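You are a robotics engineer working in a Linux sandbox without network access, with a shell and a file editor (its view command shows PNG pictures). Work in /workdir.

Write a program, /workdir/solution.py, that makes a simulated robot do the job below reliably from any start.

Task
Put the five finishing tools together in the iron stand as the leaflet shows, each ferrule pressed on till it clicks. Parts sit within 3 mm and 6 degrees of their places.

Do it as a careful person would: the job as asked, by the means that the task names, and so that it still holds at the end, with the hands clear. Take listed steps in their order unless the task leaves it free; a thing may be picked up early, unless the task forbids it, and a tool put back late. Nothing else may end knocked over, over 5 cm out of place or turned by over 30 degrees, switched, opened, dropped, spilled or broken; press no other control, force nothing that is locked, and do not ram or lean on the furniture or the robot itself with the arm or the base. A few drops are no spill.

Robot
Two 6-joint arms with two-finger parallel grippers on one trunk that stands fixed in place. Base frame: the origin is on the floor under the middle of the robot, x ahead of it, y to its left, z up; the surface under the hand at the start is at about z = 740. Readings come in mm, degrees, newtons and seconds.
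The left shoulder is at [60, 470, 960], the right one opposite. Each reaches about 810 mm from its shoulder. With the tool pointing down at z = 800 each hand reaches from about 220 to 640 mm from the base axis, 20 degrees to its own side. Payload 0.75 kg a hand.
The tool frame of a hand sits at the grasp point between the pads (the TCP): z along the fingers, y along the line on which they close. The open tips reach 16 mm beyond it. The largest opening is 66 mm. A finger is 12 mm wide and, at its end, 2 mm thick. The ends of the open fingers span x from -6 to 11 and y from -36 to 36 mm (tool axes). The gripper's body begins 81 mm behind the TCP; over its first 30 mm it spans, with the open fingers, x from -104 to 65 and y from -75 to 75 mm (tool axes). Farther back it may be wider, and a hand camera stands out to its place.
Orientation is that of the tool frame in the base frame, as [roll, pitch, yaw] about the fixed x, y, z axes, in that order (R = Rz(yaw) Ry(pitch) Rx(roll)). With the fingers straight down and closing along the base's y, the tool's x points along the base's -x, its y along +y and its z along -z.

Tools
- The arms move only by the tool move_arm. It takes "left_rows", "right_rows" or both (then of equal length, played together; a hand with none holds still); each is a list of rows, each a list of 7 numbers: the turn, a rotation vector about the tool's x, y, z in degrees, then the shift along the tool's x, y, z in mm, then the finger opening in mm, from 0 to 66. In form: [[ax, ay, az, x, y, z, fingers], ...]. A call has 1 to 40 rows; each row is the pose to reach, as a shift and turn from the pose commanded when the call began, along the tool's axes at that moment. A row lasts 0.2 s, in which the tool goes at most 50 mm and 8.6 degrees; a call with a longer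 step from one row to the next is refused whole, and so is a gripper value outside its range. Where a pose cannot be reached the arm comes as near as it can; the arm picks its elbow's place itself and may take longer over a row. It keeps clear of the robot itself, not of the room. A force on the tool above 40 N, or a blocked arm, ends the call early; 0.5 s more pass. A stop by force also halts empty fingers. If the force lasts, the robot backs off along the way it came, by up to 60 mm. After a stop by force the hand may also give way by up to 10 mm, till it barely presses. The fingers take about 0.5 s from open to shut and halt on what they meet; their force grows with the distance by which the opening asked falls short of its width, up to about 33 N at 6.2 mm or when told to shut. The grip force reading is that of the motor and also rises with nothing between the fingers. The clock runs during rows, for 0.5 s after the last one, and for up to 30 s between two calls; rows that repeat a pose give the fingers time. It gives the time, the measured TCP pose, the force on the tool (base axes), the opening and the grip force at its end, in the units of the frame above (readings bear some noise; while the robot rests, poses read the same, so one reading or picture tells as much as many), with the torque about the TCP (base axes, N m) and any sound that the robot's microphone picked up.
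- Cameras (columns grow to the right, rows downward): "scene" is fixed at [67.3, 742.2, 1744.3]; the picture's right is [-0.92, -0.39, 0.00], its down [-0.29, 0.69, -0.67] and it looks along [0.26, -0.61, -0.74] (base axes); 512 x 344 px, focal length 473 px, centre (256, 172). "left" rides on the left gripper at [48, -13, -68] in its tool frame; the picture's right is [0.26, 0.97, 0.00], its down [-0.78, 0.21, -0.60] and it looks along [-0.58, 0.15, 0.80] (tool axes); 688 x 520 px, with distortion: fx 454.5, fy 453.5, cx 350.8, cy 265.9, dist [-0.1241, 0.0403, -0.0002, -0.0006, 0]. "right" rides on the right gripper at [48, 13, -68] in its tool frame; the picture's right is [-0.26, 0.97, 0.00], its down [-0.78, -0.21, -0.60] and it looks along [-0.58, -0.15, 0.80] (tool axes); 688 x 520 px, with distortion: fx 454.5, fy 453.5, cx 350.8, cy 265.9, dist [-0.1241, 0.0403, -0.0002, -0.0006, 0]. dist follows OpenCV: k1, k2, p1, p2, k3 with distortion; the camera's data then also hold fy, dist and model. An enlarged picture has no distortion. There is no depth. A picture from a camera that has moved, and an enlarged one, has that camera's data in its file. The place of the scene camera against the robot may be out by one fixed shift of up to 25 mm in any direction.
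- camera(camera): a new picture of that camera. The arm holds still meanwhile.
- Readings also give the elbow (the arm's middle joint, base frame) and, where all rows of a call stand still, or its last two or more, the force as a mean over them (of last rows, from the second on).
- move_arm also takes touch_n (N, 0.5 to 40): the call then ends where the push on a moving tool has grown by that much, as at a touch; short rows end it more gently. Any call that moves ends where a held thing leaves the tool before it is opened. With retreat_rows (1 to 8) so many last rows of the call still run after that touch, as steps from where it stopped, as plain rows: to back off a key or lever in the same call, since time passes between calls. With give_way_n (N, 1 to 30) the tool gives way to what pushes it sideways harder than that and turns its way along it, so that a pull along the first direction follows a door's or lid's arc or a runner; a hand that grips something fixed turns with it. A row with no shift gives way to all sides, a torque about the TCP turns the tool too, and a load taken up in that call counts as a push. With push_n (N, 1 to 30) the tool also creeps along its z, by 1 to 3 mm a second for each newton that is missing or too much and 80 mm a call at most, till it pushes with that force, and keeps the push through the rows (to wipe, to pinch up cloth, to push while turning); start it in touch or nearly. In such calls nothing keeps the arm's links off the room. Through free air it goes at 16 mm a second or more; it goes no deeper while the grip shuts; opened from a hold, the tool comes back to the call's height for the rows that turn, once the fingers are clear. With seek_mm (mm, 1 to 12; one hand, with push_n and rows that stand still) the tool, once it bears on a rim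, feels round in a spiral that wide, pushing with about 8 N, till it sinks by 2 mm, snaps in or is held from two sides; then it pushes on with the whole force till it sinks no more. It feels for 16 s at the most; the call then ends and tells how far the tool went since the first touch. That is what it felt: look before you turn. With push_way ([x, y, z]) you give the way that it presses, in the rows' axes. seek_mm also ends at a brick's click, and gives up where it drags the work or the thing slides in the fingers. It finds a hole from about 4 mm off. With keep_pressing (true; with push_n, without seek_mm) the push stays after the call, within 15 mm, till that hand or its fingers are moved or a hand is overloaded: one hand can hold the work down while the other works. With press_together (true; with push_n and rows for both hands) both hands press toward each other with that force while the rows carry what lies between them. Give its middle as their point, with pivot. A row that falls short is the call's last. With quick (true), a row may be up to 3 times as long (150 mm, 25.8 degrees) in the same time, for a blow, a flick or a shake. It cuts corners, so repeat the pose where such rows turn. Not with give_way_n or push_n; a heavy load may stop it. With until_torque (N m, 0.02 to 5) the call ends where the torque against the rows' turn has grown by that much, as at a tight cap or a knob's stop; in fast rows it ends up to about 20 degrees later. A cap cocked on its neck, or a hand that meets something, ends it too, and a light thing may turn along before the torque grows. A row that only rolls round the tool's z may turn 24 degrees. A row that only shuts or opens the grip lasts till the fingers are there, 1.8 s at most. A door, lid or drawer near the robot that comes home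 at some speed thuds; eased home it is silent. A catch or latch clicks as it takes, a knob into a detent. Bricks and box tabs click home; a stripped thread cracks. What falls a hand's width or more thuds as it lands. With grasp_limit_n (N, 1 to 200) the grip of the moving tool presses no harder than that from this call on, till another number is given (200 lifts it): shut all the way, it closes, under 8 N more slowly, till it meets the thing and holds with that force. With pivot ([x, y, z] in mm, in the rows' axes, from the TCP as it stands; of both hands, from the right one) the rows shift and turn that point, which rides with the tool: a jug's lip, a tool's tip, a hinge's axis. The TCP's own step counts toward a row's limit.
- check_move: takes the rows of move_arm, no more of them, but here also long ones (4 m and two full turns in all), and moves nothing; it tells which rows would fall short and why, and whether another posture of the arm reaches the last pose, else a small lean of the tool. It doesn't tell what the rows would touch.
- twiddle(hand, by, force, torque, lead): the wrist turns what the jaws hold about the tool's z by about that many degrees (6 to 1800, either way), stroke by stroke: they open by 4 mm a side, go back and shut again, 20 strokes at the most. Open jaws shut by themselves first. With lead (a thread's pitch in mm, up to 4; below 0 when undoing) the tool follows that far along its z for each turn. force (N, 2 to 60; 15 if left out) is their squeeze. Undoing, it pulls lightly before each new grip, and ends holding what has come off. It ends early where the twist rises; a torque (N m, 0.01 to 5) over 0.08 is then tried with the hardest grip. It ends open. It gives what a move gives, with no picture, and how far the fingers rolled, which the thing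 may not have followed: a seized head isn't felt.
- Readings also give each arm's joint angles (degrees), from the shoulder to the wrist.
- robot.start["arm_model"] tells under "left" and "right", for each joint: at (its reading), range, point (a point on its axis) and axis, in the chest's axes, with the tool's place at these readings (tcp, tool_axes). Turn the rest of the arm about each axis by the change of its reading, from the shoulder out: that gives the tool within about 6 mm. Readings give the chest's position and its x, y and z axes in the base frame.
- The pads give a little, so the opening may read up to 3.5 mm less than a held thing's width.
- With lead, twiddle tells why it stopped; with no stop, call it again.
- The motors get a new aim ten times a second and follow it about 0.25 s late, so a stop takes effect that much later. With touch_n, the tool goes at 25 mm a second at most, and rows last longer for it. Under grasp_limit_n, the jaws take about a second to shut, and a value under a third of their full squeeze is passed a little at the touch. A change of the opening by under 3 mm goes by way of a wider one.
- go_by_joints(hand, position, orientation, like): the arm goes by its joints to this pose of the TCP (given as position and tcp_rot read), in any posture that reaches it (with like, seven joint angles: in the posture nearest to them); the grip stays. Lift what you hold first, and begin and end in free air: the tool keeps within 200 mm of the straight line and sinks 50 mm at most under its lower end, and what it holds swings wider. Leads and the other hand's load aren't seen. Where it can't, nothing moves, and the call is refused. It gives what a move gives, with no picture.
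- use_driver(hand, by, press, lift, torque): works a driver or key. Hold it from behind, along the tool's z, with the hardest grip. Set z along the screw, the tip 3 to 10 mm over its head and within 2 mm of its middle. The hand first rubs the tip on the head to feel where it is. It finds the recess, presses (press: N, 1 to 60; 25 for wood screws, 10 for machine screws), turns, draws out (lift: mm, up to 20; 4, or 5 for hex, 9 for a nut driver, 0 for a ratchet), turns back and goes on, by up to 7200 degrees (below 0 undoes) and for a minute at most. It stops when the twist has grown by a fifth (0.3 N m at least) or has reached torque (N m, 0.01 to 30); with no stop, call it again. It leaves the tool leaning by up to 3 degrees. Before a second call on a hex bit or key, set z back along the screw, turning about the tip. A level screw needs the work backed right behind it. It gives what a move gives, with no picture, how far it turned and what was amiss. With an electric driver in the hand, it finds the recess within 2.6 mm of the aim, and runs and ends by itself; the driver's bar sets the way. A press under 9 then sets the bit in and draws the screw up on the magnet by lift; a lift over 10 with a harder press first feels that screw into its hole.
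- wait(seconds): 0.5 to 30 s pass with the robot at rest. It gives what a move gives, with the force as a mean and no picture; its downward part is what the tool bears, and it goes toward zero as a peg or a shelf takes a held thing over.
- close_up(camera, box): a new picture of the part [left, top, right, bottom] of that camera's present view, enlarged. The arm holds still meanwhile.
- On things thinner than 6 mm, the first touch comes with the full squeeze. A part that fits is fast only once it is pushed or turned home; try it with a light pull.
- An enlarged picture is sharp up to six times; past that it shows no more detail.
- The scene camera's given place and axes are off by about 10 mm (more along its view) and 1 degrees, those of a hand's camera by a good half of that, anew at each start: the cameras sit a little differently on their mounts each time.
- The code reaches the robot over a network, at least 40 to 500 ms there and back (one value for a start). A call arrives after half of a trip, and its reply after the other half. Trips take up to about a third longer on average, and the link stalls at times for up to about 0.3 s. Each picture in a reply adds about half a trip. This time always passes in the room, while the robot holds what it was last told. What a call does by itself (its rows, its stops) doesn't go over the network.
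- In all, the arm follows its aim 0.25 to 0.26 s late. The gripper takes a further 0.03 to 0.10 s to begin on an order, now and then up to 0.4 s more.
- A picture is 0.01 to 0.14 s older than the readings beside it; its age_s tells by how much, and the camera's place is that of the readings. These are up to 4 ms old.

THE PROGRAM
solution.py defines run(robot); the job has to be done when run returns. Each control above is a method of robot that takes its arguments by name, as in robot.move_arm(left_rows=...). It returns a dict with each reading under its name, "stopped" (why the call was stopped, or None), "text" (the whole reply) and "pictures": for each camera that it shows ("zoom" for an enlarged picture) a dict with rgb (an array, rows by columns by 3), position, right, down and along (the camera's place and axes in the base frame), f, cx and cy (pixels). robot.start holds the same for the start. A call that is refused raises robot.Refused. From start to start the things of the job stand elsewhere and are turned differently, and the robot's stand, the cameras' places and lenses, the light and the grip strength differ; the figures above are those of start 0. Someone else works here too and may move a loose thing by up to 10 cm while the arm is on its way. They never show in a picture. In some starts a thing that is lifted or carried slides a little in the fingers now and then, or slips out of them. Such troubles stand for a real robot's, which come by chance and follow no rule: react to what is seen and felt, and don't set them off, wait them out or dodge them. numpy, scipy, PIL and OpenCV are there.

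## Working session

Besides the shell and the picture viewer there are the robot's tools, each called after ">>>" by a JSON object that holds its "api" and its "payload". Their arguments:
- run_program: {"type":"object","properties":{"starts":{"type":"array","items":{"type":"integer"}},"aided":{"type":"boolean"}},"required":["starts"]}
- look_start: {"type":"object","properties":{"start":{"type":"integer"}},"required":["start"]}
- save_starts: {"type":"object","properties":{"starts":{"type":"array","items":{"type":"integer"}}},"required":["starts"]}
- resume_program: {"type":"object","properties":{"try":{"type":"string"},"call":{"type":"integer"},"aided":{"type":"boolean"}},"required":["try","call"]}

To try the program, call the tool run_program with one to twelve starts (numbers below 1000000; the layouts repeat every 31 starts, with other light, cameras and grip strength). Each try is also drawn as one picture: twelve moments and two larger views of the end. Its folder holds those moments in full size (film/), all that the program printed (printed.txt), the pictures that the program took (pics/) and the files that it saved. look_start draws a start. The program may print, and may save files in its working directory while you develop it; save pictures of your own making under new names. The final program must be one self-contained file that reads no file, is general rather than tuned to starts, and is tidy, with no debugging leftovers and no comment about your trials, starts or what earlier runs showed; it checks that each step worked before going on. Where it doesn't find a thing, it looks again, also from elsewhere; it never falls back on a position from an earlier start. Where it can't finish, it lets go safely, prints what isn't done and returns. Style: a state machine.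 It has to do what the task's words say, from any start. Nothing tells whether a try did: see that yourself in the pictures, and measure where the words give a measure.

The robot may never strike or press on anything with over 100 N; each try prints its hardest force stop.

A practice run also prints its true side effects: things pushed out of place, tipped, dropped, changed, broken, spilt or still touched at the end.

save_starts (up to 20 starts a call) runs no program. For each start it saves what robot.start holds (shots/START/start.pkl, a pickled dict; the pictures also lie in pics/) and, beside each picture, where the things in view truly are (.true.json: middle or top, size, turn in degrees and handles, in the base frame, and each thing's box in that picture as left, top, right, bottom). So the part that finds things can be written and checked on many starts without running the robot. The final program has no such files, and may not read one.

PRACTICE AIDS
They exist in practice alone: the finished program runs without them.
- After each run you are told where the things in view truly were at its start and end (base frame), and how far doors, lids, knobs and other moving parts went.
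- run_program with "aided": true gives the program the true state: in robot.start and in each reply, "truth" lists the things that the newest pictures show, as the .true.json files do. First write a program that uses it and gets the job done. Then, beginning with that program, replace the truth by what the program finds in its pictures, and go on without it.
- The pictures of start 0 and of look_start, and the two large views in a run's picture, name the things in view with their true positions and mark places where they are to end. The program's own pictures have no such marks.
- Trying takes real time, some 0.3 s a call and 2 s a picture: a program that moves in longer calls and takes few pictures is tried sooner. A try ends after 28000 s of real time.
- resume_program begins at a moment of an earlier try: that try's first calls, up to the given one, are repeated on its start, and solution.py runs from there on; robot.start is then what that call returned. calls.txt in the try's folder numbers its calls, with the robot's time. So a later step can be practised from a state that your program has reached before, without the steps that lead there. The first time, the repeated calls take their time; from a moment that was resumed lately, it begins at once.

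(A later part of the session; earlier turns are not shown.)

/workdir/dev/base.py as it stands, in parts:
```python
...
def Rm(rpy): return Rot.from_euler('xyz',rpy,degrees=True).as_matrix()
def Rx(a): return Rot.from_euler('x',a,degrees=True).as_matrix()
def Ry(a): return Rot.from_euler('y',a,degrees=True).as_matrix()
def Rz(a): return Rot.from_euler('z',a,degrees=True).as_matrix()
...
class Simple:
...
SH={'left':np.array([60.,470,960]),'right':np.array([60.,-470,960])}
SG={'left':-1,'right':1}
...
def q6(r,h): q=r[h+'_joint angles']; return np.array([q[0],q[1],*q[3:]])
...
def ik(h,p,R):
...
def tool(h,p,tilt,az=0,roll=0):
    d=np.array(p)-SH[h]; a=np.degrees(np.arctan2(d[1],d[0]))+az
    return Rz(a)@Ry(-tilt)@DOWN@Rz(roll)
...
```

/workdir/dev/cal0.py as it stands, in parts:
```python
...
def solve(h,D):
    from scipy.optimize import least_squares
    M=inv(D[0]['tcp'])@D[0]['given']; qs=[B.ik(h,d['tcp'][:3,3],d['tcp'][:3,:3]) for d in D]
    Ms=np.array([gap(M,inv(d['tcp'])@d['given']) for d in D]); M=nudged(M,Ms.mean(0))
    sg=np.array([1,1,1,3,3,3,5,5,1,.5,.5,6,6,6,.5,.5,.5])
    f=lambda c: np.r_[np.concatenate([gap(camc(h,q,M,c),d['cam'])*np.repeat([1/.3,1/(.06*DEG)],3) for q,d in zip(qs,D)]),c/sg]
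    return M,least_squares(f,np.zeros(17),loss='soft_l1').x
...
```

>>> {"api": "run_program", "payload": {"starts": [0,2]}}

```text
start 0: the program ran to its end; ended at 146 s after 113 calls; force stops 0; side effects: none; picture: runs/009_start0/film.png
truly, at the start (base frame, mm): iron tool stand middle [510.0, 30.0, 757.0], turned -90.0 degrees; red handle middle [580.0, 164.0, 785.0], turned -111.0 degrees; star head middle [327.0, -52.0, 749.0], turned -35.0 degrees; yellow handle middle [334.0, -1.0, 785.0], turned -89.0 degrees; ring head middle [419.0, 197.0, 748.0], turned 107.0 degrees; green handle middle [312.0, 218.0, 785.0], turned -180.0 degrees; bar head middle [287.0, -138.0, 746.0], turned 52.0 degrees; blue handle middle [572.0, 49.0, 785.0], turned 55.0 degrees; cross head middle [377.0, 131.0, 748.0], turned -113.0 degrees; white handle middle [420.0, 28.0, 785.0], turned 95.0 degrees; triangle head middle [342.0, -215.0, 750.0], turned 169.0 degrees; ferrule middle [398.0, 68.0, 747.0], turned 90.0 degrees; ferrule middle [570.0, 117.0, 747.0], turned -118.0 degrees; ferrule middle [547.0, 274.0, 747.0], turned 27.0 degrees; ferrule middle [369.0, 219.0, 747.0], turned -4.0 degrees; ferrule middle [415.0, -51.0, 747.0], turned -62.0 degrees
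truly, at the end (base frame, mm): iron tool stand middle [510.0, 30.0, 757.0], turned -90.0 degrees; red handle middle [580.0, 164.0, 785.0], turned -111.0 degrees; star head middle [327.0, -52.0, 749.0], turned -35.0 degrees; yellow handle middle [334.0, -1.0, 785.0], turned -89.0 degrees; ring head middle [419.0, 197.0, 748.0], turned 107.0 degrees; green handle middle [312.0, 218.0, 785.0], turned -180.0 degrees; bar head middle [287.0, -138.0, 746.0], turned 52.0 degrees; blue handle middle [572.0, 49.0, 785.0], turned 55.0 degrees; cross head middle [377.0, 131.0, 748.0], turned -113.0 degrees; white handle middle [420.0, 28.0, 785.0], turned 95.0 degrees; triangle head middle [342.0, -215.0, 750.0], turned 169.0 degrees; ferrule middle [398.0, 68.0, 747.0], turned 90.0 degrees; ferrule middle [570.0, 117.0, 747.0], turned -118.0 degrees; ferrule middle [547.0, 274.0, 747.0], turned 27.0 degrees; ferrule middle [369.0, 219.0, 747.0], turned -4.0 degrees; ferrule middle [415.0, -51.0, 747.0], turned -62.0 degrees
t=1.5 p=[300.5, 328.7, 1045.2] rot=[179.9, -1.0, 150.0] F=[7.2, -5.5, 4.0] T=[0.06, 0.03, 0.08] w=66.0 gf=0.1 q=[30.5, -14.4, 0.0, 108.3, -0.1, 87.1, 0.5] stop=None
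t=2.9 p=[301.3, -328.1, 1045.1] rot=[-179.9, -0.9, -150.1] F=[6.0, 4.9, 3.0] T=[-0.04, -0.11, -0.09] w=66.1 gf=0.0 q=[30.5, -14.3, 0.0, 108.2, -0.1, 87.0, 0.6] stop=None
-20 [418.1, -261.6, 777.4] [1.85, -0.25, 3.91] None
-30 [417.2, -261.8, 766.6] [-0.41, -0.44, 4.0] None
-35 [416.0, -262.4, 759.8] [-2.4, -1.89, 3.9] None
-38 [416.3, -262.2, 757.9] [-1.82, -1.49, 3.8] None
-40 [416.4, -262.2, 757.1] [-3.09, -2.19, 6.83] None
-42 [416.5, -262.2, 757.1] [-5.84, -4.1, 13.36] None
-44 [416.5, -262.2, 757.0] [-8.09, -5.77, 19.33] None
-46 [416.6, -262.2, 756.9] [-10.93, -5.67, 25.03] None
-48 [416.7, -262.2, 756.9] [-13.28, -8.83, 30.65] None
-46 [416.7, -262.2, 756.9] [-12.69, -7.77, 26.72] None
-44 [416.6, -262.3, 756.9] [-7.73, -5.34, 20.28] None
-42 [416.5, -262.3, 757.0] [-5.82, -3.83, 15.28] None
-40 [416.5, -262.3, 757.0] [-6.3, -3.64, 10.16] None
-38 [416.4, -262.4, 757.1] [-3.98, -2.48, 5.2] None
-35 [416.4, -262.4, 757.1] [0.67, 0.73, -0.58] None
-30 [414.0, -263.8, 757.1] [0.7, 1.34, -5.51] None
0 [413.2, -264.2, 785.8] [1.82, 1.84, -6.55] None
time: 143.4
left_position: [298.9, 330.5, 1044.9]
left_tcp_rot: [179.9, -0.9, 149.6]
left_ft_force: [-0.2, 0.1, -0.4]
left_ft_torque: [0.01, 0.0, 0.03]
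left_grip_width: 66.0
left_grasp_force: 0.0
left_joint angles: [30.3, -14.9, 0.0, 108.8, -0.1, 87.0, -0.1]
left_elbow: [44.2, 481.1, 1264.9]
right_position: [416.9, -262.1, 757.0]
right_tcp_rot: [180.0, 19.0, -149.9]
right_ft_force: [-2.2, 0.3, -0.
t=144.6 p=[416.7, -262.2, 757.1] rot=[180.0, 18.9, -149.9] F=[-1.1, 0.7, -0.1] T=[0.04, -0.12, -0.04] w=0.4 gf=26.0 q=[30.2, 26.9, 0.0, 121.1, 0.0, 13.1, 0.1] stop=None
t=145.3 p=[407.6, -267.8, 781.1] rot=[-180.0, 18.5, -149.8] F=[6.1, 4.8, -5.3] T=[0.05, -0.09, -0.01] w=0.4 gf=25.9 q=[30.2, 21.9, 0.0, 123.2, 0.0, 16.5, 0.0] stop=None
t=146.1 p=[398.3, -273.9, 811.0] rot=[180.0, 18.6, -149.9] F=[6.7, 4.1, -4.8] T=[0.06, -0.11, -0.01] w=0.4 gf=25.3 q=[30.2, 15.6, 0.0, 125.2, -0.1, 20.7, 0.2] stop=None
right hand would fall short: row 1 (row 1: joint 2 at its end (1 is at the shoulder); short by 311.0 mm and 0.0 degrees; no clear posture reaches the last pose from here)

start 2: the program ran to its end; ended at 156 s after 113 calls; force stops 0; side effects: none; picture: runs/009_start2/film.png
truly, at the start (base frame, mm): iron tool stand middle [514.0, 38.0, 757.0], turned -91.0 degrees; red handle middle [449.0, 114.0, 785.0], turned -64.0 degrees; star head middle [606.0, -228.0, 749.0], turned -5.0 degrees; yellow handle middle [578.0, 224.0, 785.0], turned -41.0 degrees; ring head middle [257.0, -13.0, 748.0], turned 12.0 degrees; green handle middle [448.0, 230.0, 785.0], turned -108.0 degrees; bar head middle [569.0, -128.0, 746.0], turned -97.0 degrees; blue handle middle [429.0, 169.0, 785.0], turned -84.0 degrees; cross head middle [376.0, -31.0, 748.0], turned 176.0 degrees; white handle middle [415.0, 65.0, 785.0], turned 73.0 degrees; triangle head middle [509.0, -227.0, 750.0], turned 61.0 degrees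; ferrule middle [339.0, 53.0, 747.0], turned -171.0 degrees; ferrule middle [580.0, 107.0, 747.0], turned -154.0 degrees; ferrule middle [377.0, 286.0, 747.0], turned -133.0 degrees; ferrule middle [358.0, -267.0, 747.0], turned -116.0 degrees; ferrule middle [375.0, 119.0, 747.0], turned -133.0 degrees
truly, at the end (base frame, mm): iron tool stand middle [514.0, 38.0, 757.0], turned -91.0 degrees; red handle middle [449.0, 114.0, 785.0], turned -64.0 degrees; yellow handle middle [578.0, 224.0, 785.0], turned -41.0 degrees; ring head middle [257.0, -13.0, 748.0], turned 12.0 degrees; green handle middle [448.0, 230.0, 785.0], turned -108.0 degrees; blue handle middle [429.0, 169.0, 785.0], turned -84.0 degrees; cross head middle [376.0, -31.0, 748.0], turned 176.0 degrees; white handle middle [415.0, 65.0, 785.0], turned 73.0 degrees; ferrule middle [339.0, 53.0, 747.0], turned -171.0 degrees; ferrule middle [580.0, 107.0, 747.0], turned -154.0 degrees; ferrule middle [377.0, 286.0, 747.0], turned -133.0 degrees; ferrule middle [375.0, 119.0, 747.0], turned -133.0 degrees; head block middle [500.0, -170.0, 754.0], turned -90.0 degrees; letter m type middle [435.0, 370.0, 752.0], turned -90.0 degrees; brown mailer left inner wall middle [285.0, -569.0, 741.0], turned to -0.0 degrees (shut 90.0, open 0.0); red wedge middle [435.0, 445.0, 751.0], turned -90.0 degrees
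truly, parts that move: brown mailer left inner wall turns from 90 (shut) to 0 (open) degrees: -0 at the start, -0 to -0 on the way, -0 at the end
t=1.5 p=[300.4, 327.9, 1045.2] rot=[179.9, -0.9, 150.1] F=[6.3, -4.8, 3.3] T=[0.03, 0.07, 0.11] w=66.1 gf=0.0 q=[30.6, -14.3, 0.0, 108.3, -0.1, 87.1, 0.7] stop=None
t=3.2 p=[300.3, -328.6, 1045.7] rot=[-179.9, -1.1, -149.7] F=[5.5, 5.3, 3.3] T=[-0.05, 0.09, -0.08] w=65.7 gf=0.0 q=[30.6, -14.3, 0.0, 108.2, -0.1, 87.3, 0.2] stop=None
-20 [418.0, -259.8, 777.2] [1.4, 0.42, 3.94] None
-30 [418.0, -259.9, 767.6] [1.56, 0.35, 3.69] None
-35 [417.3, -260.1, 762.1] [1.09, -0.11, 3.75] None
-38 [417.2, -260.3, 758.6] [-0.12, -0.4, 3.68] None
-40 [417.4, -260.4, 756.5] [-0.49, 1.18, 4.15] None
-42 [417.1, -260.5, 755.2] [-1.13, 0.85, 4.84] None
-44 [417.2, -260.5, 755.1] [-2.36, -2.24, 10.78] None
-46 [417.3, -260.5, 755.1] [-5.23, -3.76, 16.73] None
-48 [417.3, -260.5, 755.1] [-7.83, -5.19, 22.33] None
-46 [417.3, -260.5, 755.1] [-4.45, -3.03, 17.13] None
-44 [417.2, -260.6, 755.1] [-2.52, -1.43, 11.71] None
-42 [417.2, -260.6, 755.1] [-2.66, -1.67, 6.85] None
-40 [417.1, -260.6, 755.1] [-1.0, -0.21, 1.6] None
-38 [416.7, -260.9, 755.2] [1.28, 0.7, -1.92] None
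-35 [415.0, -261.7, 755.1] [2.46, 1.43, -4.38] None
-30 [414.2, -262.2, 757.6] [4.43, 2.65, -7.1] None
0 [413.5, -263.1, 787.7] [2.77, 2.29, -6.26] None
time: 152.4
left_position: [298.9, 330.6, 1045.3]
left_tcp_rot: [-179.9, -1.1, 149.8]
left_ft_force: [1.2, -0.5, 1.0]
left_ft_torque: [-0.02, 0.02, 0.02]
left_grip_width: 66.1
left_grasp_force: 0.0
left_joint angles: [30.2, -14.7, 0.0, 108.6, 0.1, 87.2, 0.0]
left_elbow: [48.0, 478.2, 1264.2]
right_position: [416.9, -260.8, 755.1]
right_tcp_rot: [179.7, 19.3, -149.6]
right_ft_force: [1.4, 2.5, -0.6
t=153.6 p=[416.7, -261.8, 755.1] rot=[-179.8, 19.1, -149.8] F=[2.7, 2.0, -1.8] T=[0.03, -0.07, -0.01] w=0.0 gf=26.0 q=[30.4, 27.3, 0.0, 121.1, -1.2, 12.6, 1.3] stop=None
t=154.5 p=[408.2, -266.9, 780.0] rot=[-179.8, 18.8, -149.9] F=[6.5, 4.7, -6.4] T=[0.02, -0.09, -0.03] w=0.0 gf=26.0 q=[30.4, 22.0, 0.0, 123.2, -0.9, 16.0, 1.1] stop=None
t=155.3 p=[399.6, -272.4, 807.8] rot=[-179.8, 18.9, -150.0] F=[8.0, 4.4, -5.2] T=[0.01, -0.11, 0.05] w=0.0 gf=26.0 q=[30.3, 16.3, 0.0, 125.1, -0.8, 19.8, 1.0] stop=None
right hand would fall short: row 1 (row 1: joint 2 at its end (1 is at the shoulder); short by 312.0 mm and 0.0 degrees; no clear posture reaches the last pose from here)
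```

```bash
cd /workdir; cat > tmp/stiff3.py <<'E'
import sys; sys.path.insert(0,'/workdir/dev')
from base import *
from scipy.optimize import least_squares
np.set_printoptions(precision=2,suppress=True,linewidth=200,sign=' ')
def frames(h,q):
    s=SG[h]; out=[]
    R=Rz(s*q[0]); p=SH[h]; out.append((p,R[:,2]*s))
    R=R@Ry(q[1]); out.append((p,R[:,1])); p=p+R@[59.55,0,300]; e=p
    R=R@Ry(q[2]); out.append((p,R[:,1])); p=p+R@[0,0,300]; w=p
    out.append((p,R[:,2]*s)); R=R@Rz(s*q[3]); out.append((p,R[:,1])); R=R@Ry(q[4]); out.append((p,R[:,2]*s)); R=R@Rz(s*q[5])
    return out,e,w,R
def feats(h,q):
    fr,e,w,R=frames(h,q); g=np.array([0,0,-1.])
    lev=[e-SH[h],w-e,R[:,2]*200,R[:,0]*50]
    first=[1,2,4,5]
    return np.array([[np.cross(l,g)@a/300*(i<=f) for l,f in zip(lev,first)] for i,(p,a) in enumerate(fr)])
for s in (0,2):
    moves=pickle.load(open(f'runs/009_start{s}/out.pkl','rb'))
    for hh in('left','right'):
        M=[m for m in moves if m[1]==hh]
        U=np.array([ik(hh,m[2],m[3]) for m in M]); Q=np.array([q6(m[4],hh) for m in M])
        I=[i for i,m in enumerate(M) if m[0]=='dir' and abs(U[i]-U[i-1]).min()>3]
        I2=[i for i,m in enumerate(M) if m[0]=='dir' and abs(U[i]-U[i-1]).min()<3]
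        F=np.array([feats(hh,q) for q in Q]); E=Q-U; D=np.sign(np.diff(U,axis=0,prepend=U[:1]))
        print(s,hh)
        for j in range(6):
            A=np.c_[D[I+I2,j],F[I+I2,j]]; x=np.linalg.solve(A.T@A+1e-3*np.eye(5),A.T@E[I+I2,j]); r=A@x-E[I+I2,j]
            print('  joint',j,x,'res',r[:len(I)].std().round(2),r[len(I):].std().round(2))
        if s==0 and hh=='right':
            for i,m in enumerate(M): 
                if i<25 or m[0]=='press': print(m[0],Q[i].round(0),D[i],E[i],m[4].get(hh+'_mean force'))
E
OMP_NUM_THREADS=1 python3 tmp/stiff3.py
```

```text
0 left
  joint 0 [-0.26  0.    0.    0.    0.  ] res 0.26 0.2
  joint 1 [-0.58  0.93  0.93 -0.01  2.42] res 0.24 0.23
  joint 2 [-0.56  0.    1.19 -0.95  1.45] res 0.36 0.32
  joint 3 [-0.19  0.    0.    2.86  0.3 ] res 0.45 0.52
  joint 4 [-0.16  0.    0.    0.22 -0.7 ] res 0.32 0.22
  joint 5 [-0.29  0.    0.    0.   -1.46] res 0.6 0.7
0 right
  joint 0 [-0.15  0.    0.    0.    0.  ] res 0.23 0.17
  joint 1 [-0.63  1.38  0.06  0.31 -2.44] res 0.22 0.17
  joint 2 [-0.45  0.    0.9  -1.04  0.25] res 0.31 0.3
  joint 3 [-0.09  0.    0.    3.14 -0.72] res 0.21 0.26
  joint 4 [-0.16  0.    0.    1.49  0.66] res 0.31 0.32
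  joint 5 [-0.17  0.    0.    0.    2.46] res 0.38 0.41
sync [ 30. -14. 108.  -0.  87.   1.] [ 0.  0.  0.  0.  0.  0.] [ 0.24  1.01 -0.04 -0.1  -0.07  0.6 ] None
big [ 28. -21. 130.   3.  54. -24.] [-1. -1.  1.  1. -1. -1.] [ 0.48  0.74  0.08 -0.62  0.62  0.74] None
dir [ 26. -23. 132.   5.  52. -26.] [-1. -1.  1.  1. -1. -1.] [ 0.48  0.84 -0.12 -0.52  0.72  0.64] None
dir [ 30. -20. 129.   2.  56. -23.] [ 1.  1. -1. -1.  1.  1.] [-0.12 -0.16  1.38  0.08 -0.28 -0.06] None
big [ 51.  48.  55. -22.  32.  71.] [ 1.  1. -1. -1. -1.  1.] [-0.2   0.66  0.56  0.83  0.54 -0.55] None
dir [ 50.  50.  52. -20.  34.  73.] [-1.  1. -1.  1.  1.  1.] [ 0.3   0.76  0.26  0.43  0.94 -0.65] None
dir [ 54.  48.  56. -24.  30.  69.] [ 1. -1.  1. -1. -1. -1.] [ 0.2   2.16 -0.04  0.63  0.74 -0.15] None
big [ 39.   2. 124.  -6.  33.   9.] [-1. -1.  1.  1.  1. -1.] [ 0.07  1.51 -0.77  0.08  0.38 -0.13] None
dir [ 41.  -0. 123.  -7.  32.  11.] [ 1. -1. -1. -1. -1.  1.] [-0.13  1.21  0.63  0.18  0.88  0.07] None
dir [ 38.   3. 127.  -4.  35.   8.] [-1.  1.  1.  1.  1. -1.] [ 0.47  0.31  0.03 -0.22 -0.12  0.47] None
sync [ 30. -11. 134.  37.  20. -36.] [-1. -1.  1.  1. -1. -1.] [ 0.44  1.1   0.01 -0.94  0.29  0.99] None
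dir [ 27. -13. 133.  39.  23. -39.] [-1. -1. -1.  1.  1. -1.] [ 0.04  0.8   0.91 -0.44  0.69  0.29] None
dir [ 31. -10. 136.  35.  19. -35.] [ 1.  1.  1. -1. -1.  1.] [-0.36 -0.2  -0.09 -0.24  0.89  0.09] None
big [ 34. -37. 152.   4.  27.   8.] [ 1. -1.  1. -1.  1.  1.] [-0.1   0.24  0.24 -0.06  0.43 -0.08] None
dir [ 37. -39. 154.   1.  26.  11.] [ 1. -1.  1. -1. -1.  1.] [ 0.1   0.34 -0.06 -0.66  0.73  0.82] None
dir [ 33. -36. 151.   6.  29.   6.] [-1.  1. -1.  1.  1. -1.] [ 0.2  -0.56  0.94 -0.06  0.43  0.12] None
big [ 38.   6. 110.  38.  25. -29.] [ 1.  1. -1.  1. -1. -1.] [-0.31  0.33  1.21 -0.28 -0.2   0.14] None
dir [ 40.   8. 108.  40.  27. -31.] [ 1.  1. -1.  1.  1. -1.] [-0.41  0.43  0.91 -0.58  0.3   0.24] None
dir [ 37.   5. 111.  36.  23. -28.] [-1. -1.  1. -1. -1.  1.] [ 0.09  1.83  0.01 -0.08  0.2  -0.36] None
big [ 63.   9. 116. -16.  28.  -1.] [ 1.  1.  1. -1.  1.  1.] [-0.37  0.17  0.75  0.14 -0.49 -0.37] None
dir [ 65.   8. 117. -18.  30.   1.] [ 1. -1.  1. -1.  1.  1.] [-0.37  1.57  0.15  0.34 -0.19 -0.57] None
dir [ 61.  11. 114. -14.  27.  -4.] [-1.  1. -1.  1. -1. -1.] [-0.27  0.37  0.75  0.34  0.61 -0.87] None
sync [ 35.  19. 100.   6.  42. -56.] [-1.  1. -1.  1.  1. -1.] [ 0.08  0.34  0.99 -0.14 -0.07  0.11] None
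dir [ 34.  18.  98.   4.  40. -58.] [-1. -1. -1. -1. -1. -1.] [ 0.28  1.74  0.79 -0.04  0.53  0.31] None
dir [ 37.  20. 101.   8.  44. -54.] [ 1.  1.  1.  1.  1.  1.] [-0.12 -0.06  0.39 -0.44  0.23  0.01] None
press [ 30.  24. 121.  -0.  16.   0.] [ 0.  1.  1.  1. -1. -1.] [-0.06  0.19  0.11 -0.1   0.31  0.  ] [1.85, -0.25, 3.91]
press [ 30.  25. 121.   0.  14.  -0.] [ 0.  1.  1.  1. -1. -1.] [-0.06  0.35  0.19  0.1   0.36 -0.1 ] [-0.41, -0.44, 4.0]
press [ 30.  26. 121.   0.  14.  -0.] [ 0.  1. -1.  1. -1.  1.] [-0.06  0.52  0.2   0.2   0.47 -0.2 ] [-2.4, -1.89, 3.9]
press [ 30.  27. 121.   0.  13.  -0.] [ 0.  1. -1.  1. -1. -1.] [-0.06  0.42  0.22  0.1   0.46 -0.3 ] [-1.82, -1.49, 3.8]
press [ 30.  27. 121.   0.  13.  -0.] [ 0.  1. -1.  1. -1. -1.] [-0.06  0.18  0.24  0.1   0.68 -0.3 ] [-3.09, -2.19, 6.83]
press [ 30.  27. 121.  -0.  13.   0.] [ 0.  1. -1.  1. -1.  1.] [-0.06 -0.15  0.25 -0.1   0.9   0.  ] [-5.84, -4.1, 13.36]
press [ 30.  27. 121.  -0.  13.   0.] [ 0.  1. -1.  1. -1. -1.] [-0.06 -0.49  0.27 -0.1   1.22  0.  ] [-8.09, -5.77, 19.33]
press [ 30.  27. 121.  -0.  13.   0.] [ 0.  1. -1. -1. -1. -1.] [-0.06 -0.83  0.3  -0.1   1.43  0.  ] [-10.93, -5.67, 25.03]
press [ 30.  27. 121.  -0.  13.   0.] [ 0.  1. -1.  1. -1. -1.] [-0.06 -1.07  0.32 -0.1   1.65  0.  ] [-13.28, -8.83, 30.65]
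press [ 30.  27. 121.  -0.  13.   0.] [ 0. -1.  1. -1.  1.  1.] [-0.06 -0.83  0.3  -0.2   1.33  0.1 ] [-12.69, -7.77, 26.72]
press [ 30.  27. 121.  -0.  13.   0.] [ 0. -1.  1.  1.  1.  1.] [-0.06 -0.49  0.37 -0.2   1.02  0.1 ] [-7.73, -5.34, 20.28]
press [ 30.  27. 121.  -0.  13.   0.] [ 0. -1.  1. -1.  1.  1.] [-0.06 -0.15  0.35 -0.2   0.7   0.1 ] [-5.82, -3.83, 15.28]
press [ 30.  27. 121.  -0.  13.   0.] [ 0. -1.  1. -1.  1. -1.] [ 0.04  0.18  0.34 -0.3   0.38  0.2 ] [-6.3, -3.64, 10.16]
press [ 30.  27. 121.  -0.  13.   0.] [ 0. -1.  1. -1.  1.  1.] [ 0.04  0.52  0.22 -0.3   0.16  0.3 ] [-3.98, -2.48, 5.2]
press [ 30.  27. 121.  -0.  13.   0.] [ 0. -1.  1. -1.  1.  1.] [ 0.04  1.02  0.2  -0.3  -0.23  0.3 ] [0.67, 0.73, -0.58]
press [ 30.  27. 121.  -0.  14.   0.] [ 0. -1.  1. -1.  1. -1.] [ 0.04  1.65  0.09 -0.2   0.06  0.3 ] [0.7, 1.34, -5.51]
press [ 30.  22. 121.  -0.  19.   0.] [ 0. -1. -1. -1.  1.  1.] [-0.06  1.75  0.34 -0.1   0.11  0.2 ] [1.82, 1.84, -6.55]
2 left
  joint 0 [-0.18  0.    0.    0.    0.  ] res 0.17 0.13
  joint 1 [-0.59  1.    0.46  0.25 -0.17] res 0.16 0.19
  joint 2 [-0.59  0.    0.43  0.36 -0.98] res 0.17 0.11
  joint 3 [-0.07  0.    0.    1.89 -1.22] res 0.32 0.21
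  joint 4 [-0.17  0.    0.    0.5  -0.34] res 0.22 0.13
  joint 5 [-0.33  0.    0.    0.    2.06] res 0.44 0.32
2 right
  joint 0 [-0.16  0.    0.    0.    0.  ] res 0.15 0.16
  joint 1 [-0.65  0.99  0.46  0.42  0.04] res 0.21 0.16
  joint 2 [-0.51  0.    0.67 -0.12 -0.03] res 0.24 0.2
  joint 3 [-0.15  0.    0.    2.02 -0.45] res 0.28 0.27
  joint 4 [-0.21  0.    0.    0.67 -0.03] res 0.22 0.2
  joint 5 [-0.36  0.    0.    0.   -0.82] res 0.38 0.36
```

```bash
cd /workdir; cat > solution.py <<'E'
import sys; sys.path.insert(0,'/workdir/dev')
from base import *
np.set_printoptions(precision=2,suppress=True,linewidth=200,sign=' ')
def run(robot):
    S=Simple(robot); moves=[]
    def rpy(R): return Rot.from_matrix(R).as_euler('xyz',degrees=True).tolist()
    def sync(h,p,R):
        r=robot.go_by_joints(hand=h,position=[float(x) for x in p],orientation=rpy(R)); S.cmd[h]=(np.array(p,float),R); moves.append(('sync',h,np.array(p,float),R,r)); return r
    def go(h,p,R,tag,**kw):
        r=S.go(h,p,R,**kw); moves.append((tag,h,np.array(p,float),R,r)); return r
    h='left'; home=[300,330,1050]; sync(h,home,tool(h,home,0))
    h='right'; p=np.array([480,0,920.]); R=tool(h,p,30)
    sync(h,p,R)
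    def wait(t): moves.append(('wait%d'%t,h,p,R,robot.wait(seconds=t)))
    for t in (1,1,2,4,8,16): wait(t)
    for d,step in ((3,3),(10,10),(10,2),(30,30),(30,3),(100,40)):
        for k in range(4):
            go(h,p+[0,0,d],R,'up%d/%d'%(d,step),step=step); go(h,p,R,'dn%d/%d'%(d,step),step=step)
    wait(30)
    for k in range(4):
        go(h,p,R@Rx(4),'rot+'); go(h,p,R,'rot-')
    wait(30)
    sync(h,p,R); wait(30)
    pickle.dump(moves,open('out.pkl','wb'))
E
```

```text
(no output)
```

>>> {"api": "run_program", "payload": {"starts": [0]}}

```text
start 0: the program ran to its end; ended at 198 s after 68 calls; force stops 0; side effects: none; picture: runs/010_start0/film.png
truly, at the start (base frame, mm): iron tool stand middle [510.0, 30.0, 757.0], turned -90.0 degrees; red handle middle [580.0, 164.0, 785.0], turned -111.0 degrees; star head middle [327.0, -52.0, 749.0], turned -35.0 degrees; yellow handle middle [334.0, -1.0, 785.0], turned -89.0 degrees; ring head middle [419.0, 197.0, 748.0], turned 107.0 degrees; green handle middle [312.0, 218.0, 785.0], turned -180.0 degrees; bar head middle [287.0, -138.0, 746.0], turned 52.0 degrees; blue handle middle [572.0, 49.0, 785.0], turned 55.0 degrees; cross head middle [377.0, 131.0, 748.0], turned -113.0 degrees; white handle middle [420.0, 28.0, 785.0], turned 95.0 degrees; triangle head middle [342.0, -215.0, 750.0], turned 169.0 degrees; ferrule middle [398.0, 68.0, 747.0], turned 90.0 degrees; ferrule middle [570.0, 117.0, 747.0], turned -118.0 degrees; ferrule middle [547.0, 274.0, 747.0], turned 27.0 degrees; ferrule middle [369.0, 219.0, 747.0], turned -4.0 degrees; ferrule middle [415.0, -51.0, 747.0], turned -62.0 degrees
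truly, at the end (base frame, mm): iron tool stand middle [510.0, 30.0, 757.0], turned -90.0 degrees; red handle middle [580.0, 164.0, 785.0], turned -111.0 degrees; star head middle [327.0, -52.0, 749.0], turned -35.0 degrees; yellow handle middle [334.0, -1.0, 785.0], turned -89.0 degrees; ring head middle [419.0, 197.0, 748.0], turned 107.0 degrees; green handle middle [312.0, 218.0, 785.0], turned -180.0 degrees; bar head middle [287.0, -138.0, 746.0], turned 52.0 degrees; blue handle middle [572.0, 49.0, 785.0], turned 55.0 degrees; cross head middle [377.0, 131.0, 748.0], turned -113.0 degrees; white handle middle [420.0, 28.0, 785.0], turned 95.0 degrees; triangle head middle [342.0, -215.0, 750.0], turned 169.0 degrees; ferrule middle [398.0, 68.0, 747.0], turned 90.0 degrees; ferrule middle [570.0, 117.0, 747.0], turned -118.0 degrees; ferrule middle [547.0, 274.0, 747.0], turned 27.0 degrees; ferrule middle [369.0, 219.0, 747.0], turned -4.0 degrees; ferrule middle [415.0, -51.0, 747.0], turned -62.0 degrees
```

```bash
cd /workdir; cat > tmp/s4.py <<'E'
import sys; sys.path.insert(0,'/workdir/dev')
from base import *
np.set_printoptions(precision=2,suppress=True,linewidth=200,sign=' ',floatmode='fixed')
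for tag,h,p,R,r in pickle.load(open('runs/010_start0/out.pkl','rb'))[1:]:
    print('%-9s'%tag,r[h+'_position']-p,Rot.from_matrix(Rm(r[h+'_tcp_rot'])@R.T).as_rotvec(degrees=True),q6(r,h)-ik(h,p,R))
E
python3 tmp/s4.py
```

```text
sync      [ -5.30  -3.70 -13.70] [-1.58  1.54 -0.47] [ 0.18  0.63  0.78 -0.30  0.79  0.70]
wait1     [ -4.70  -2.80 -13.50] [-1.49  1.34 -0.22] [ 0.18  0.73  0.68 -0.20  0.59  0.40]
wait1     [ -4.50  -2.70 -13.40] [-1.41  1.27 -0.22] [ 0.18  0.73  0.68 -0.20  0.59  0.40]
wait2     [ -4.20  -2.50 -13.30] [-1.41  1.27 -0.22] [ 0.18  0.73  0.58 -0.20  0.59  0.40]
wait4     [ -4.10  -2.40 -13.20] [-1.34  1.20 -0.22] [ 0.18  0.83  0.48 -0.20  0.59  0.40]
wait8     [ -3.10  -2.30 -13.40] [-1.34  1.20 -0.22] [ 0.08  0.93  0.38 -0.20  0.49  0.40]
wait16    [ -2.80  -2.00 -14.10] [-1.34  1.20 -0.22] [ 0.08  1.03  0.28 -0.20  0.49  0.40]
up3/3     [ -3.00  -2.40 -17.30] [-1.41  1.27 -0.22] [ 0.08  1.17  0.61 -0.20  0.22  0.30]
dn3/3     [ -3.10  -2.40 -14.40] [-1.41  1.27 -0.22] [ 0.08  1.03  0.28 -0.20  0.69  0.30]
up3/3     [ -3.60  -3.10 -17.60] [-1.64  1.47 -0.22] [ 0.08  1.17  0.61 -0.20  0.42  0.40]
dn3/3     [ -3.30  -2.70 -14.30] [-1.49  1.34 -0.22] [ 0.08  1.03  0.18 -0.20  0.79  0.30]
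up3/3     [ -3.40  -3.00 -17.40] [-1.56  1.40 -0.22] [ 0.08  1.17  0.51 -0.20  0.42  0.30]
dn3/3     [ -3.00  -2.40 -14.20] [-1.41  1.27 -0.22] [ 0.08  1.03  0.18 -0.20  0.69  0.30]
up3/3     [ -3.10  -2.70 -17.40] [-1.49  1.34 -0.22] [ 0.08  1.17  0.51 -0.20  0.32  0.30]
dn3/3     [ -2.90  -2.40 -14.10] [-1.34  1.20 -0.22] [ 0.08  1.03  0.18 -0.20  0.59  0.30]
up10/10   [ -3.90  -4.00 -22.60] [-1.94  1.74 -0.22] [ 0.08  1.49  0.80 -0.20  0.41  0.40]
dn10/10   [ -2.40  -2.20 -13.70] [-1.27  1.14 -0.22] [ 0.08  1.03  0.18 -0.20  0.49  0.30]
up10/10   [ -4.70  -4.80 -25.50] [-2.08  1.87 -0.22] [ 0.08  1.49  1.30 -0.20  0.01  0.30]
dn10/10   [ -3.40  -2.80 -16.10] [-1.41  1.27 -0.22] [ 0.08  1.03  0.68 -0.20  0.29  0.30]
up10/10   [ -4.40  -4.40 -25.00] [-2.01  1.80 -0.22] [ 0.08  1.49  1.30 -0.20  0.01  0.30]
dn10/10   [ -2.60  -2.10 -13.10] [-1.34  1.20 -0.22] [ 0.08  1.03  0.08 -0.20  0.69  0.30]
up10/10   [ -4.20  -4.20 -23.80] [-2.01  1.80 -0.22] [ 0.08  1.49  1.10 -0.20  0.11  0.30]
dn10/10   [ -2.40  -2.10 -13.20] [-1.19  1.07 -0.22] [ 0.08  1.03  0.18 -0.20  0.49  0.30]
up10/2    [ -3.50  -3.70 -21.60] [-1.86  1.67 -0.22] [ 0.08  1.49  0.70 -0.20  0.31  0.30]
dn10/2    [ -2.10  -1.70 -12.10] [-1.19  1.07 -0.22] [ 0.08  1.03 -0.02 -0.20  0.69  0.30]
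up10/2    [ -3.60  -3.70 -22.50] [-1.86  1.67 -0.22] [ 0.08  1.49  0.90 -0.20  0.21  0.30]
dn10/2    [ -1.80  -1.50 -11.70] [-1.12  1.00 -0.22] [ 0.08  1.03 -0.12 -0.20  0.69  0.30]
up10/2    [ -3.90  -3.90 -23.10] [-1.94  1.74 -0.22] [ 0.08  1.49  1.00 -0.20  0.11  0.30]
dn10/2    [ -1.80  -1.50 -11.50] [-1.12  1.00 -0.22] [ 0.08  1.03 -0.12 -0.20  0.69  0.30]
up10/2    [ -3.00  -3.00 -20.60] [-1.79  1.60 -0.22] [ 0.08  1.49  0.60 -0.20  0.31  0.30]
dn10/2    [ -1.80  -1.40 -11.90] [-1.04  0.93 -0.22] [ 0.08  1.03  0.08 -0.20  0.39  0.30]
up30/30   [ -2.50  -2.80 -28.00] [-2.31  2.07 -0.32] [ 0.08  2.23  0.35 -0.20  0.53  0.40]
dn30/30   [-0.70  0.00 -6.50] [-0.89  0.80 -0.22] [ 0.08  1.03 -0.92 -0.20  1.19  0.30]
up30/30   [ -2.30  -2.60 -28.50] [-2.16  1.94 -0.32] [ 0.08  2.23  0.55 -0.20  0.23  0.40]
dn30/30   [ -1.90  -1.60 -11.40] [-1.12  1.00 -0.22] [ 0.08  1.03 -0.12 -0.20  0.69  0.30]
up30/30   [ -3.50  -4.10 -31.70] [-2.53  2.27 -0.22] [ 0.08  2.23  1.05 -0.20  0.13  0.40]
dn30/30   [ -1.60  -1.50 -10.90] [-1.12  1.00 -0.22] [ 0.08  1.03 -0.12 -0.20  0.69  0.30]
up30/30   [ -3.60  -3.90 -32.50] [-2.46  2.20 -0.22] [ 0.08  2.23  1.25 -0.20 -0.07  0.30]
dn30/30   [ -1.50  -1.10 -10.10] [-1.04  0.93 -0.12] [ 0.08  0.93 -0.22 -0.10  0.69  0.20]
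up30/3    [ -3.00  -3.10 -29.30] [-2.31  2.07 -0.22] [ 0.08  2.23  0.65 -0.10  0.33  0.20]
dn30/3    [ -1.60  -1.20 -10.40] [-0.97  0.87 -0.12] [ 0.08  0.93 -0.12 -0.10  0.59  0.20]
up30/3    [ -4.40  -4.90 -32.40] [-2.61  2.34 -0.22] [ 0.08  2.13  1.35 -0.20  0.03  0.20]
dn30/3    [ -2.10  -1.60 -10.30] [-1.12  1.00 -0.12] [ 0.08  0.83 -0.12 -0.10  0.79  0.20]
up30/3    [ -3.70  -4.20 -31.10] [-2.46  2.20 -0.22] [ 0.08  2.13  1.15 -0.20  0.03  0.20]
dn30/3    [ -2.20  -1.80 -10.90] [-1.04  0.93 -0.12] [ 0.08  0.83  0.08 -0.10  0.49  0.20]
up30/3    [ -4.30  -4.80 -32.00] [-2.53  2.27 -0.22] [ 0.08  2.03  1.45 -0.20  0.03  0.20]
dn30/3    [ -2.00  -1.50 -10.10] [-0.97  0.87 -0.12] [ 0.08  0.83  0.08 -0.10  0.49  0.20]
up100/40  [ -0.30  -1.60 -30.80] [-2.30  2.07 -0.42] [-0.02  1.98  1.26 -0.20 -0.03  0.40]
dn100/40  [-1.50 -0.80 -9.10] [-0.89  0.80 -0.12] [ 0.08  0.83 -0.22 -0.10  0.59  0.20]
up100/40  [  1.60   0.90 -17.30] [-1.56  1.40 -0.42] [-0.02  2.28 -1.54 -0.20  1.37  0.40]
dn100/40  [-1.10 -0.40 -7.70] [-0.75  0.67 -0.02] [ 0.08  0.83 -0.32 -0.10  0.59  0.10]
up100/40  [ -0.80  -0.80 -30.10] [-2.23  2.00 -0.12] [-0.02  1.98  1.36 -0.10 -0.23  0.10]
dn100/40  [-1.70  0.00 -9.50] [-0.75  0.67  0.08] [ 0.08  0.83 -0.02 -0.00  0.29 -0.10]
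up100/40  [ -0.30  -0.30 -31.50] [-2.23  2.00 -0.12] [-0.02  2.18  1.26 -0.10 -0.43  0.10]
dn100/40  [-1.30  0.50 -8.30] [-0.75  0.67  0.08] [ 0.08  0.93 -0.42 -0.00  0.59 -0.10]
wait30    [ -1.90  -0.80 -14.10] [-1.04  0.93  0.08] [ 0.08  1.23  0.08 -0.00  0.19  0.00]
rot+      [ -1.60  -2.50 -14.20] [-1.15  1.26  0.08] [-0.12  1.11  0.22  0.44  0.40 -0.51]
rot-      [ -3.30  -0.80 -14.80] [-1.44  0.94 -0.26] [ 0.28  1.23  0.08 -0.60  0.49  0.70]
rot+      [ -0.50  -3.00 -13.90] [-0.94  1.20 -0.07] [-0.22  1.11  0.22  0.44  0.20 -0.31]
rot-      [ -3.10  -1.10 -15.10] [-1.58  0.94 -0.11] [ 0.28  1.23  0.08 -0.60  0.49  0.60]
rot+      [ -0.70  -3.40 -14.40] [-1.27  1.13  0.18] [-0.22  1.11  0.22  0.34  0.40 -0.61]
rot-      [ -3.10  -0.30 -15.10] [-1.37  0.87  0.04] [ 0.28  1.23  0.18 -0.50  0.19  0.40]
rot+      [ -1.20  -3.50 -15.40] [-1.11  1.46 -0.02] [-0.22  1.11  0.32  0.54  0.40 -0.41]
rot-      [ -3.30  -1.30 -15.80] [-1.65  1.01 -0.21] [ 0.28  1.23  0.18 -0.70  0.49  0.70]
wait30    [ -2.60  -2.10 -16.10] [-1.46  1.07 -0.31] [ 0.18  1.23  0.18 -0.40  0.39  0.50]
sync      [ -2.60  -2.10 -16.10] [-1.46  1.07 -0.31] [ 0.18  1.23  0.18 -0.40  0.39  0.50]
wait30    [ -2.30  -2.30 -16.10] [-1.46  1.07 -0.21] [ 0.08  1.23  0.18 -0.40  0.39  0.50]
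```

```bash
cd /workdir
cat > tmp/s5.py <<'E'
import sys; sys.path.insert(0,'/workdir/dev')
from base import *
np.set_printoptions(precision=2,suppress=True,linewidth=200,sign=' ',floatmode='fixed')
out,moves=pickle.load(open('runs/006_start18/out.pkl','rb'))
M=[m for m in moves if m[0]=='creep']
u0=ik('left',M[0][2],M[0][3]);p0=M[0][2]; r0=M[0][4]; h='left'
for tag,h,p,R,r in M[:50]:
    print(p-p0,np.array(r[h+'_position'])-r0[h+'_position'],ik(h,p,R)-u0,ik(h,r[h+'_position'],Rm(r[h+'_tcp_rot']))-ik(h,r0[h+'_position'],Rm(r0[h+'_tcp_rot'])))
E
python3 tmp/s5.py
```

```text
[ 0.00  0.00  0.00] [ 0.00  0.00  0.00] [ 0.00  0.00  0.00  0.00  0.00  0.00] [ 0.00  0.00  0.00  0.00  0.00  0.00]
[ 0.80  0.00  0.00] [ 0.10  0.00  0.00] [-0.07  0.09 -0.16  0.02  0.07 -0.09] [-0.03  0.01 -0.02  0.06  0.00 -0.27]
[ 1.60  0.00  0.00] [ 0.20 -0.10  0.00] [-0.14  0.19 -0.32  0.04  0.13 -0.17] [-0.03  0.03 -0.06  0.06  0.02 -0.27]
[ 2.40  0.00  0.00] [ 0.00  0.20  0.00] [-0.22  0.28 -0.48  0.06  0.20 -0.25] [-0.05  0.02 -0.06  0.11  0.13 -0.41]
[ 3.20  0.00  0.00] [ 0.80 -0.50 -0.10] [-0.29  0.38 -0.64  0.08  0.26 -0.34] [-0.02  0.21 -0.35 -0.01  0.24 -0.41]
[ 4.00  0.00  0.00] [ 1.80 -0.10  0.00] [-0.36  0.47 -0.81  0.10  0.33 -0.42] [-0.15  0.27 -0.48  0.03  0.31 -0.56]
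[ 4.80  0.00  0.00] [ 2.50 -0.80  0.00] [-0.43  0.57 -0.97  0.12  0.40 -0.51] [-0.15  0.44 -0.76  0.03  0.42 -0.56]
[ 4.00  0.00  0.00] [ 2.70 -0.80  0.00] [-0.36  0.47 -0.81  0.10  0.33 -0.42] [-0.17  0.46 -0.80  0.04  0.44 -0.58]
[ 3.20  0.00  0.00] [ 2.70 -0.80  0.00] [-0.29  0.38 -0.64  0.08  0.26 -0.34] [-0.17  0.46 -0.80  0.04  0.44 -0.58]
[ 2.40  0.00  0.00] [ 2.80 -0.90  0.00] [-0.22  0.28 -0.48  0.06  0.20 -0.25] [-0.17  0.48 -0.84  0.04  0.46 -0.58]
[ 1.60  0.00  0.00] [ 3.50 -1.40  0.00] [-0.14  0.19 -0.32  0.04  0.13 -0.17] [-0.18  0.47 -0.78  0.02  0.10 -0.58]
[ 0.80  0.00  0.00] [ 3.30 -1.00 -0.60] [-0.07  0.09 -0.16  0.02  0.07 -0.09] [-0.20  0.51 -0.72  0.03  0.11 -0.60]
[ 0.00  0.00  0.00] [ 2.20 -0.20 -1.70] [ 0.00  0.00  0.00  0.00  0.00  0.00] [-0.18  0.49 -0.48  0.03  0.09 -0.59]
[-0.80  0.00  0.00] [ 1.70  0.40 -2.30] [ 0.07 -0.09  0.16 -0.02 -0.07  0.09] [-0.19  0.47 -0.32  0.04  0.06 -0.60]
[-1.60  0.00  0.00] [ 1.60  0.40 -2.30] [ 0.14 -0.19  0.32 -0.04 -0.13  0.17] [-0.18  0.45 -0.30  0.04  0.05 -0.59]
[-2.40  0.00  0.00] [ 1.20  0.50 -2.70] [ 0.22 -0.28  0.48 -0.06 -0.20  0.26] [-0.14  0.43 -0.18  0.00 -0.05 -0.43]
[-3.20  0.00  0.00] [ 0.20  1.50 -4.70] [ 0.29 -0.37  0.64 -0.08 -0.26  0.34] [-0.15  0.49  0.13  0.02 -0.22 -0.44]
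[-4.00  0.00  0.00] [-1.40  1.70 -5.60] [ 0.36 -0.47  0.80 -0.11 -0.32  0.43] [-0.02  0.42  0.44 -0.01 -0.36 -0.30]
[-4.80  0.00  0.00] [-1.50  1.70 -5.60] [ 0.44 -0.56  0.95 -0.13 -0.39  0.52] [-0.01  0.40  0.46 -0.02 -0.37 -0.29]
[-4.00  0.00  0.00] [-1.60  1.70 -5.60] [ 0.36 -0.47  0.80 -0.11 -0.32  0.43] [-0.01  0.39  0.48 -0.02 -0.37 -0.28]
[-3.20  0.00  0.00] [-1.70  1.80 -5.60] [ 0.29 -0.37  0.64 -0.08 -0.26  0.34] [-0.01  0.37  0.52 -0.02 -0.39 -0.28]
[-2.40  0.00  0.00] [-1.70  1.80 -5.60] [ 0.22 -0.28  0.48 -0.06 -0.20  0.26] [-0.01  0.37  0.52 -0.02 -0.39 -0.28]
[-1.60  0.00  0.00] [-1.90  2.00 -5.60] [ 0.14 -0.19  0.32 -0.04 -0.13  0.17] [-0.01  0.37  0.50 -0.01 -0.27 -0.29]
[-0.80  0.00  0.00] [-1.80  1.90 -5.40] [ 0.07 -0.09  0.16 -0.02 -0.07  0.09] [-0.01  0.38  0.45 -0.01 -0.23 -0.29]
[ 0.00  0.00  0.00] [-1.90  2.00 -5.20] [ 0.00  0.00  0.00  0.00  0.00  0.00] [-0.01  0.38  0.38  0.00 -0.06 -0.30]
[ 0.00  0.00  0.00] [-1.70  1.90 -5.00] [ 0.00  0.00  0.00  0.00  0.00  0.00] [-0.02  0.40  0.31  0.00 -0.01 -0.31]
[ 0.00  0.80  0.00] [-1.60  1.80 -4.90] [-0.07 -0.09  0.16  0.02 -0.07 -0.08] [-0.02  0.36  0.36 -0.01 -0.13 -0.30]
[ 0.00  1.60  0.00] [-1.50  1.80 -4.80] [-0.15 -0.18  0.31  0.04 -0.13 -0.17] [-0.03  0.37  0.34 -0.00 -0.10 -0.31]
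[ 0.00  2.40  0.00] [-1.30  1.40 -4.40] [-0.22 -0.28  0.47  0.06 -0.20 -0.25] [-0.01  0.35  0.30 -0.02 -0.14 -0.28]
[ 0.00  3.20  0.00] [-1.30  1.50 -4.40] [-0.29 -0.37  0.63  0.08 -0.26 -0.34] [-0.01  0.34  0.32 -0.01 -0.15 -0.29]
[ 0.00  4.00  0.00] [-0.90  2.00 -4.70] [-0.37 -0.46  0.78  0.10 -0.33 -0.42] [-0.11  0.35  0.35  0.04 -0.21 -0.51]
[ 0.00  4.80  0.00] [-0.80  2.00 -4.70] [-0.44 -0.55  0.94  0.12 -0.39 -0.51] [-0.11  0.36  0.33  0.04 -0.20 -0.52]
[ 0.00  4.00  0.00] [-0.80  2.10 -4.70] [-0.37 -0.46  0.78  0.10 -0.33 -0.42] [-0.12  0.35  0.35  0.04 -0.21 -0.53]
[ 0.00  3.20  0.00] [-0.80  2.20 -4.70] [-0.29 -0.37  0.63  0.08 -0.26 -0.34] [-0.13  0.34  0.37  0.04 -0.21 -0.54]
[ 0.00  2.40  0.00] [-0.80  2.20 -4.60] [-0.22 -0.28  0.47  0.06 -0.20 -0.25] [-0.12  0.33  0.36  0.02 -0.20 -0.42]
[ 0.00  1.60  0.00] [-1.00  2.40 -4.60] [-0.15 -0.18  0.31  0.04 -0.13 -0.17] [-0.13  0.34  0.34  0.02 -0.08 -0.43]
[ 0.00  0.80  0.00] [-0.90  2.40 -4.50] [-0.07 -0.09  0.16  0.02 -0.07 -0.08] [-0.13  0.29  0.42  0.02 -0.21 -0.43]
[ 0.00  0.00  0.00] [-1.00  2.70 -4.30] [ 0.00  0.00  0.00  0.00  0.00  0.00] [-0.16  0.32  0.29  0.04  0.09 -0.47]
[ 0.00 -0.80  0.00] [-0.70  2.30 -3.80] [ 0.07  0.09 -0.16 -0.02  0.07  0.08] [-0.15  0.36  0.12  0.04  0.23 -0.46]
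[ 0.00 -1.60  0.00] [-0.60  2.50 -3.70] [ 0.15  0.18 -0.32 -0.04  0.13  0.17] [-0.17  0.29  0.23  0.04  0.08 -0.48]
[ 0.00 -2.40  0.00] [ 0.30  1.30 -2.30] [ 0.22  0.28 -0.48 -0.06  0.20  0.25] [-0.14  0.30 -0.07  0.02  0.17 -0.44]
[ 0.00 -3.20  0.00] [ 0.40  1.10 -2.20] [ 0.29  0.37 -0.64 -0.08  0.27  0.33] [-0.13  0.32 -0.13  0.02  0.21 -0.43]
[ 0.00 -4.00  0.00] [ 1.30 -0.20 -0.90] [ 0.36  0.46 -0.80 -0.10  0.34  0.42] [-0.09  0.36 -0.45 -0.01  0.29 -0.37]
[ 0.00 -4.80  0.00] [ 0.90 -0.70 -0.80] [ 0.44  0.56 -0.96 -0.12  0.40  0.50] [-0.01  0.36 -0.47 -0.03  0.31 -0.28]
[ 0.00 -4.00  0.00] [ 0.80 -0.70 -0.80] [ 0.36  0.46 -0.80 -0.10  0.34  0.42] [ 0.00  0.35 -0.45 -0.03  0.31 -0.27]
[ 0.00 -3.20  0.00] [ 0.80 -0.90 -0.60] [ 0.29  0.37 -0.64 -0.08  0.27  0.33] [ 0.02  0.35 -0.50 -0.04  0.35 -0.25]
[ 0.00 -2.40  0.00] [ 0.80 -1.00 -0.60] [ 0.22  0.28 -0.48 -0.06  0.20  0.25] [ 0.03  0.37 -0.52 -0.04  0.36 -0.24]
[ 0.00 -1.60  0.00] [ 1.10 -1.30 -0.50] [ 0.15  0.18 -0.32 -0.04  0.13  0.17] [ 0.03  0.38 -0.55 -0.05  0.28 -0.23]
[ 0.00 -0.80  0.00] [ 1.20 -1.40 -0.60] [ 0.07  0.09 -0.16 -0.02  0.07  0.08] [ 0.04  0.36 -0.48 -0.06  0.13 -0.22]
[ 0.00  0.00  0.00] [ 1.20 -1.30 -0.90] [ 0.00  0.00  0.00  0.00  0.00  0.00] [ 0.03  0.38 -0.44 -0.06  0.07 -0.23]
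```

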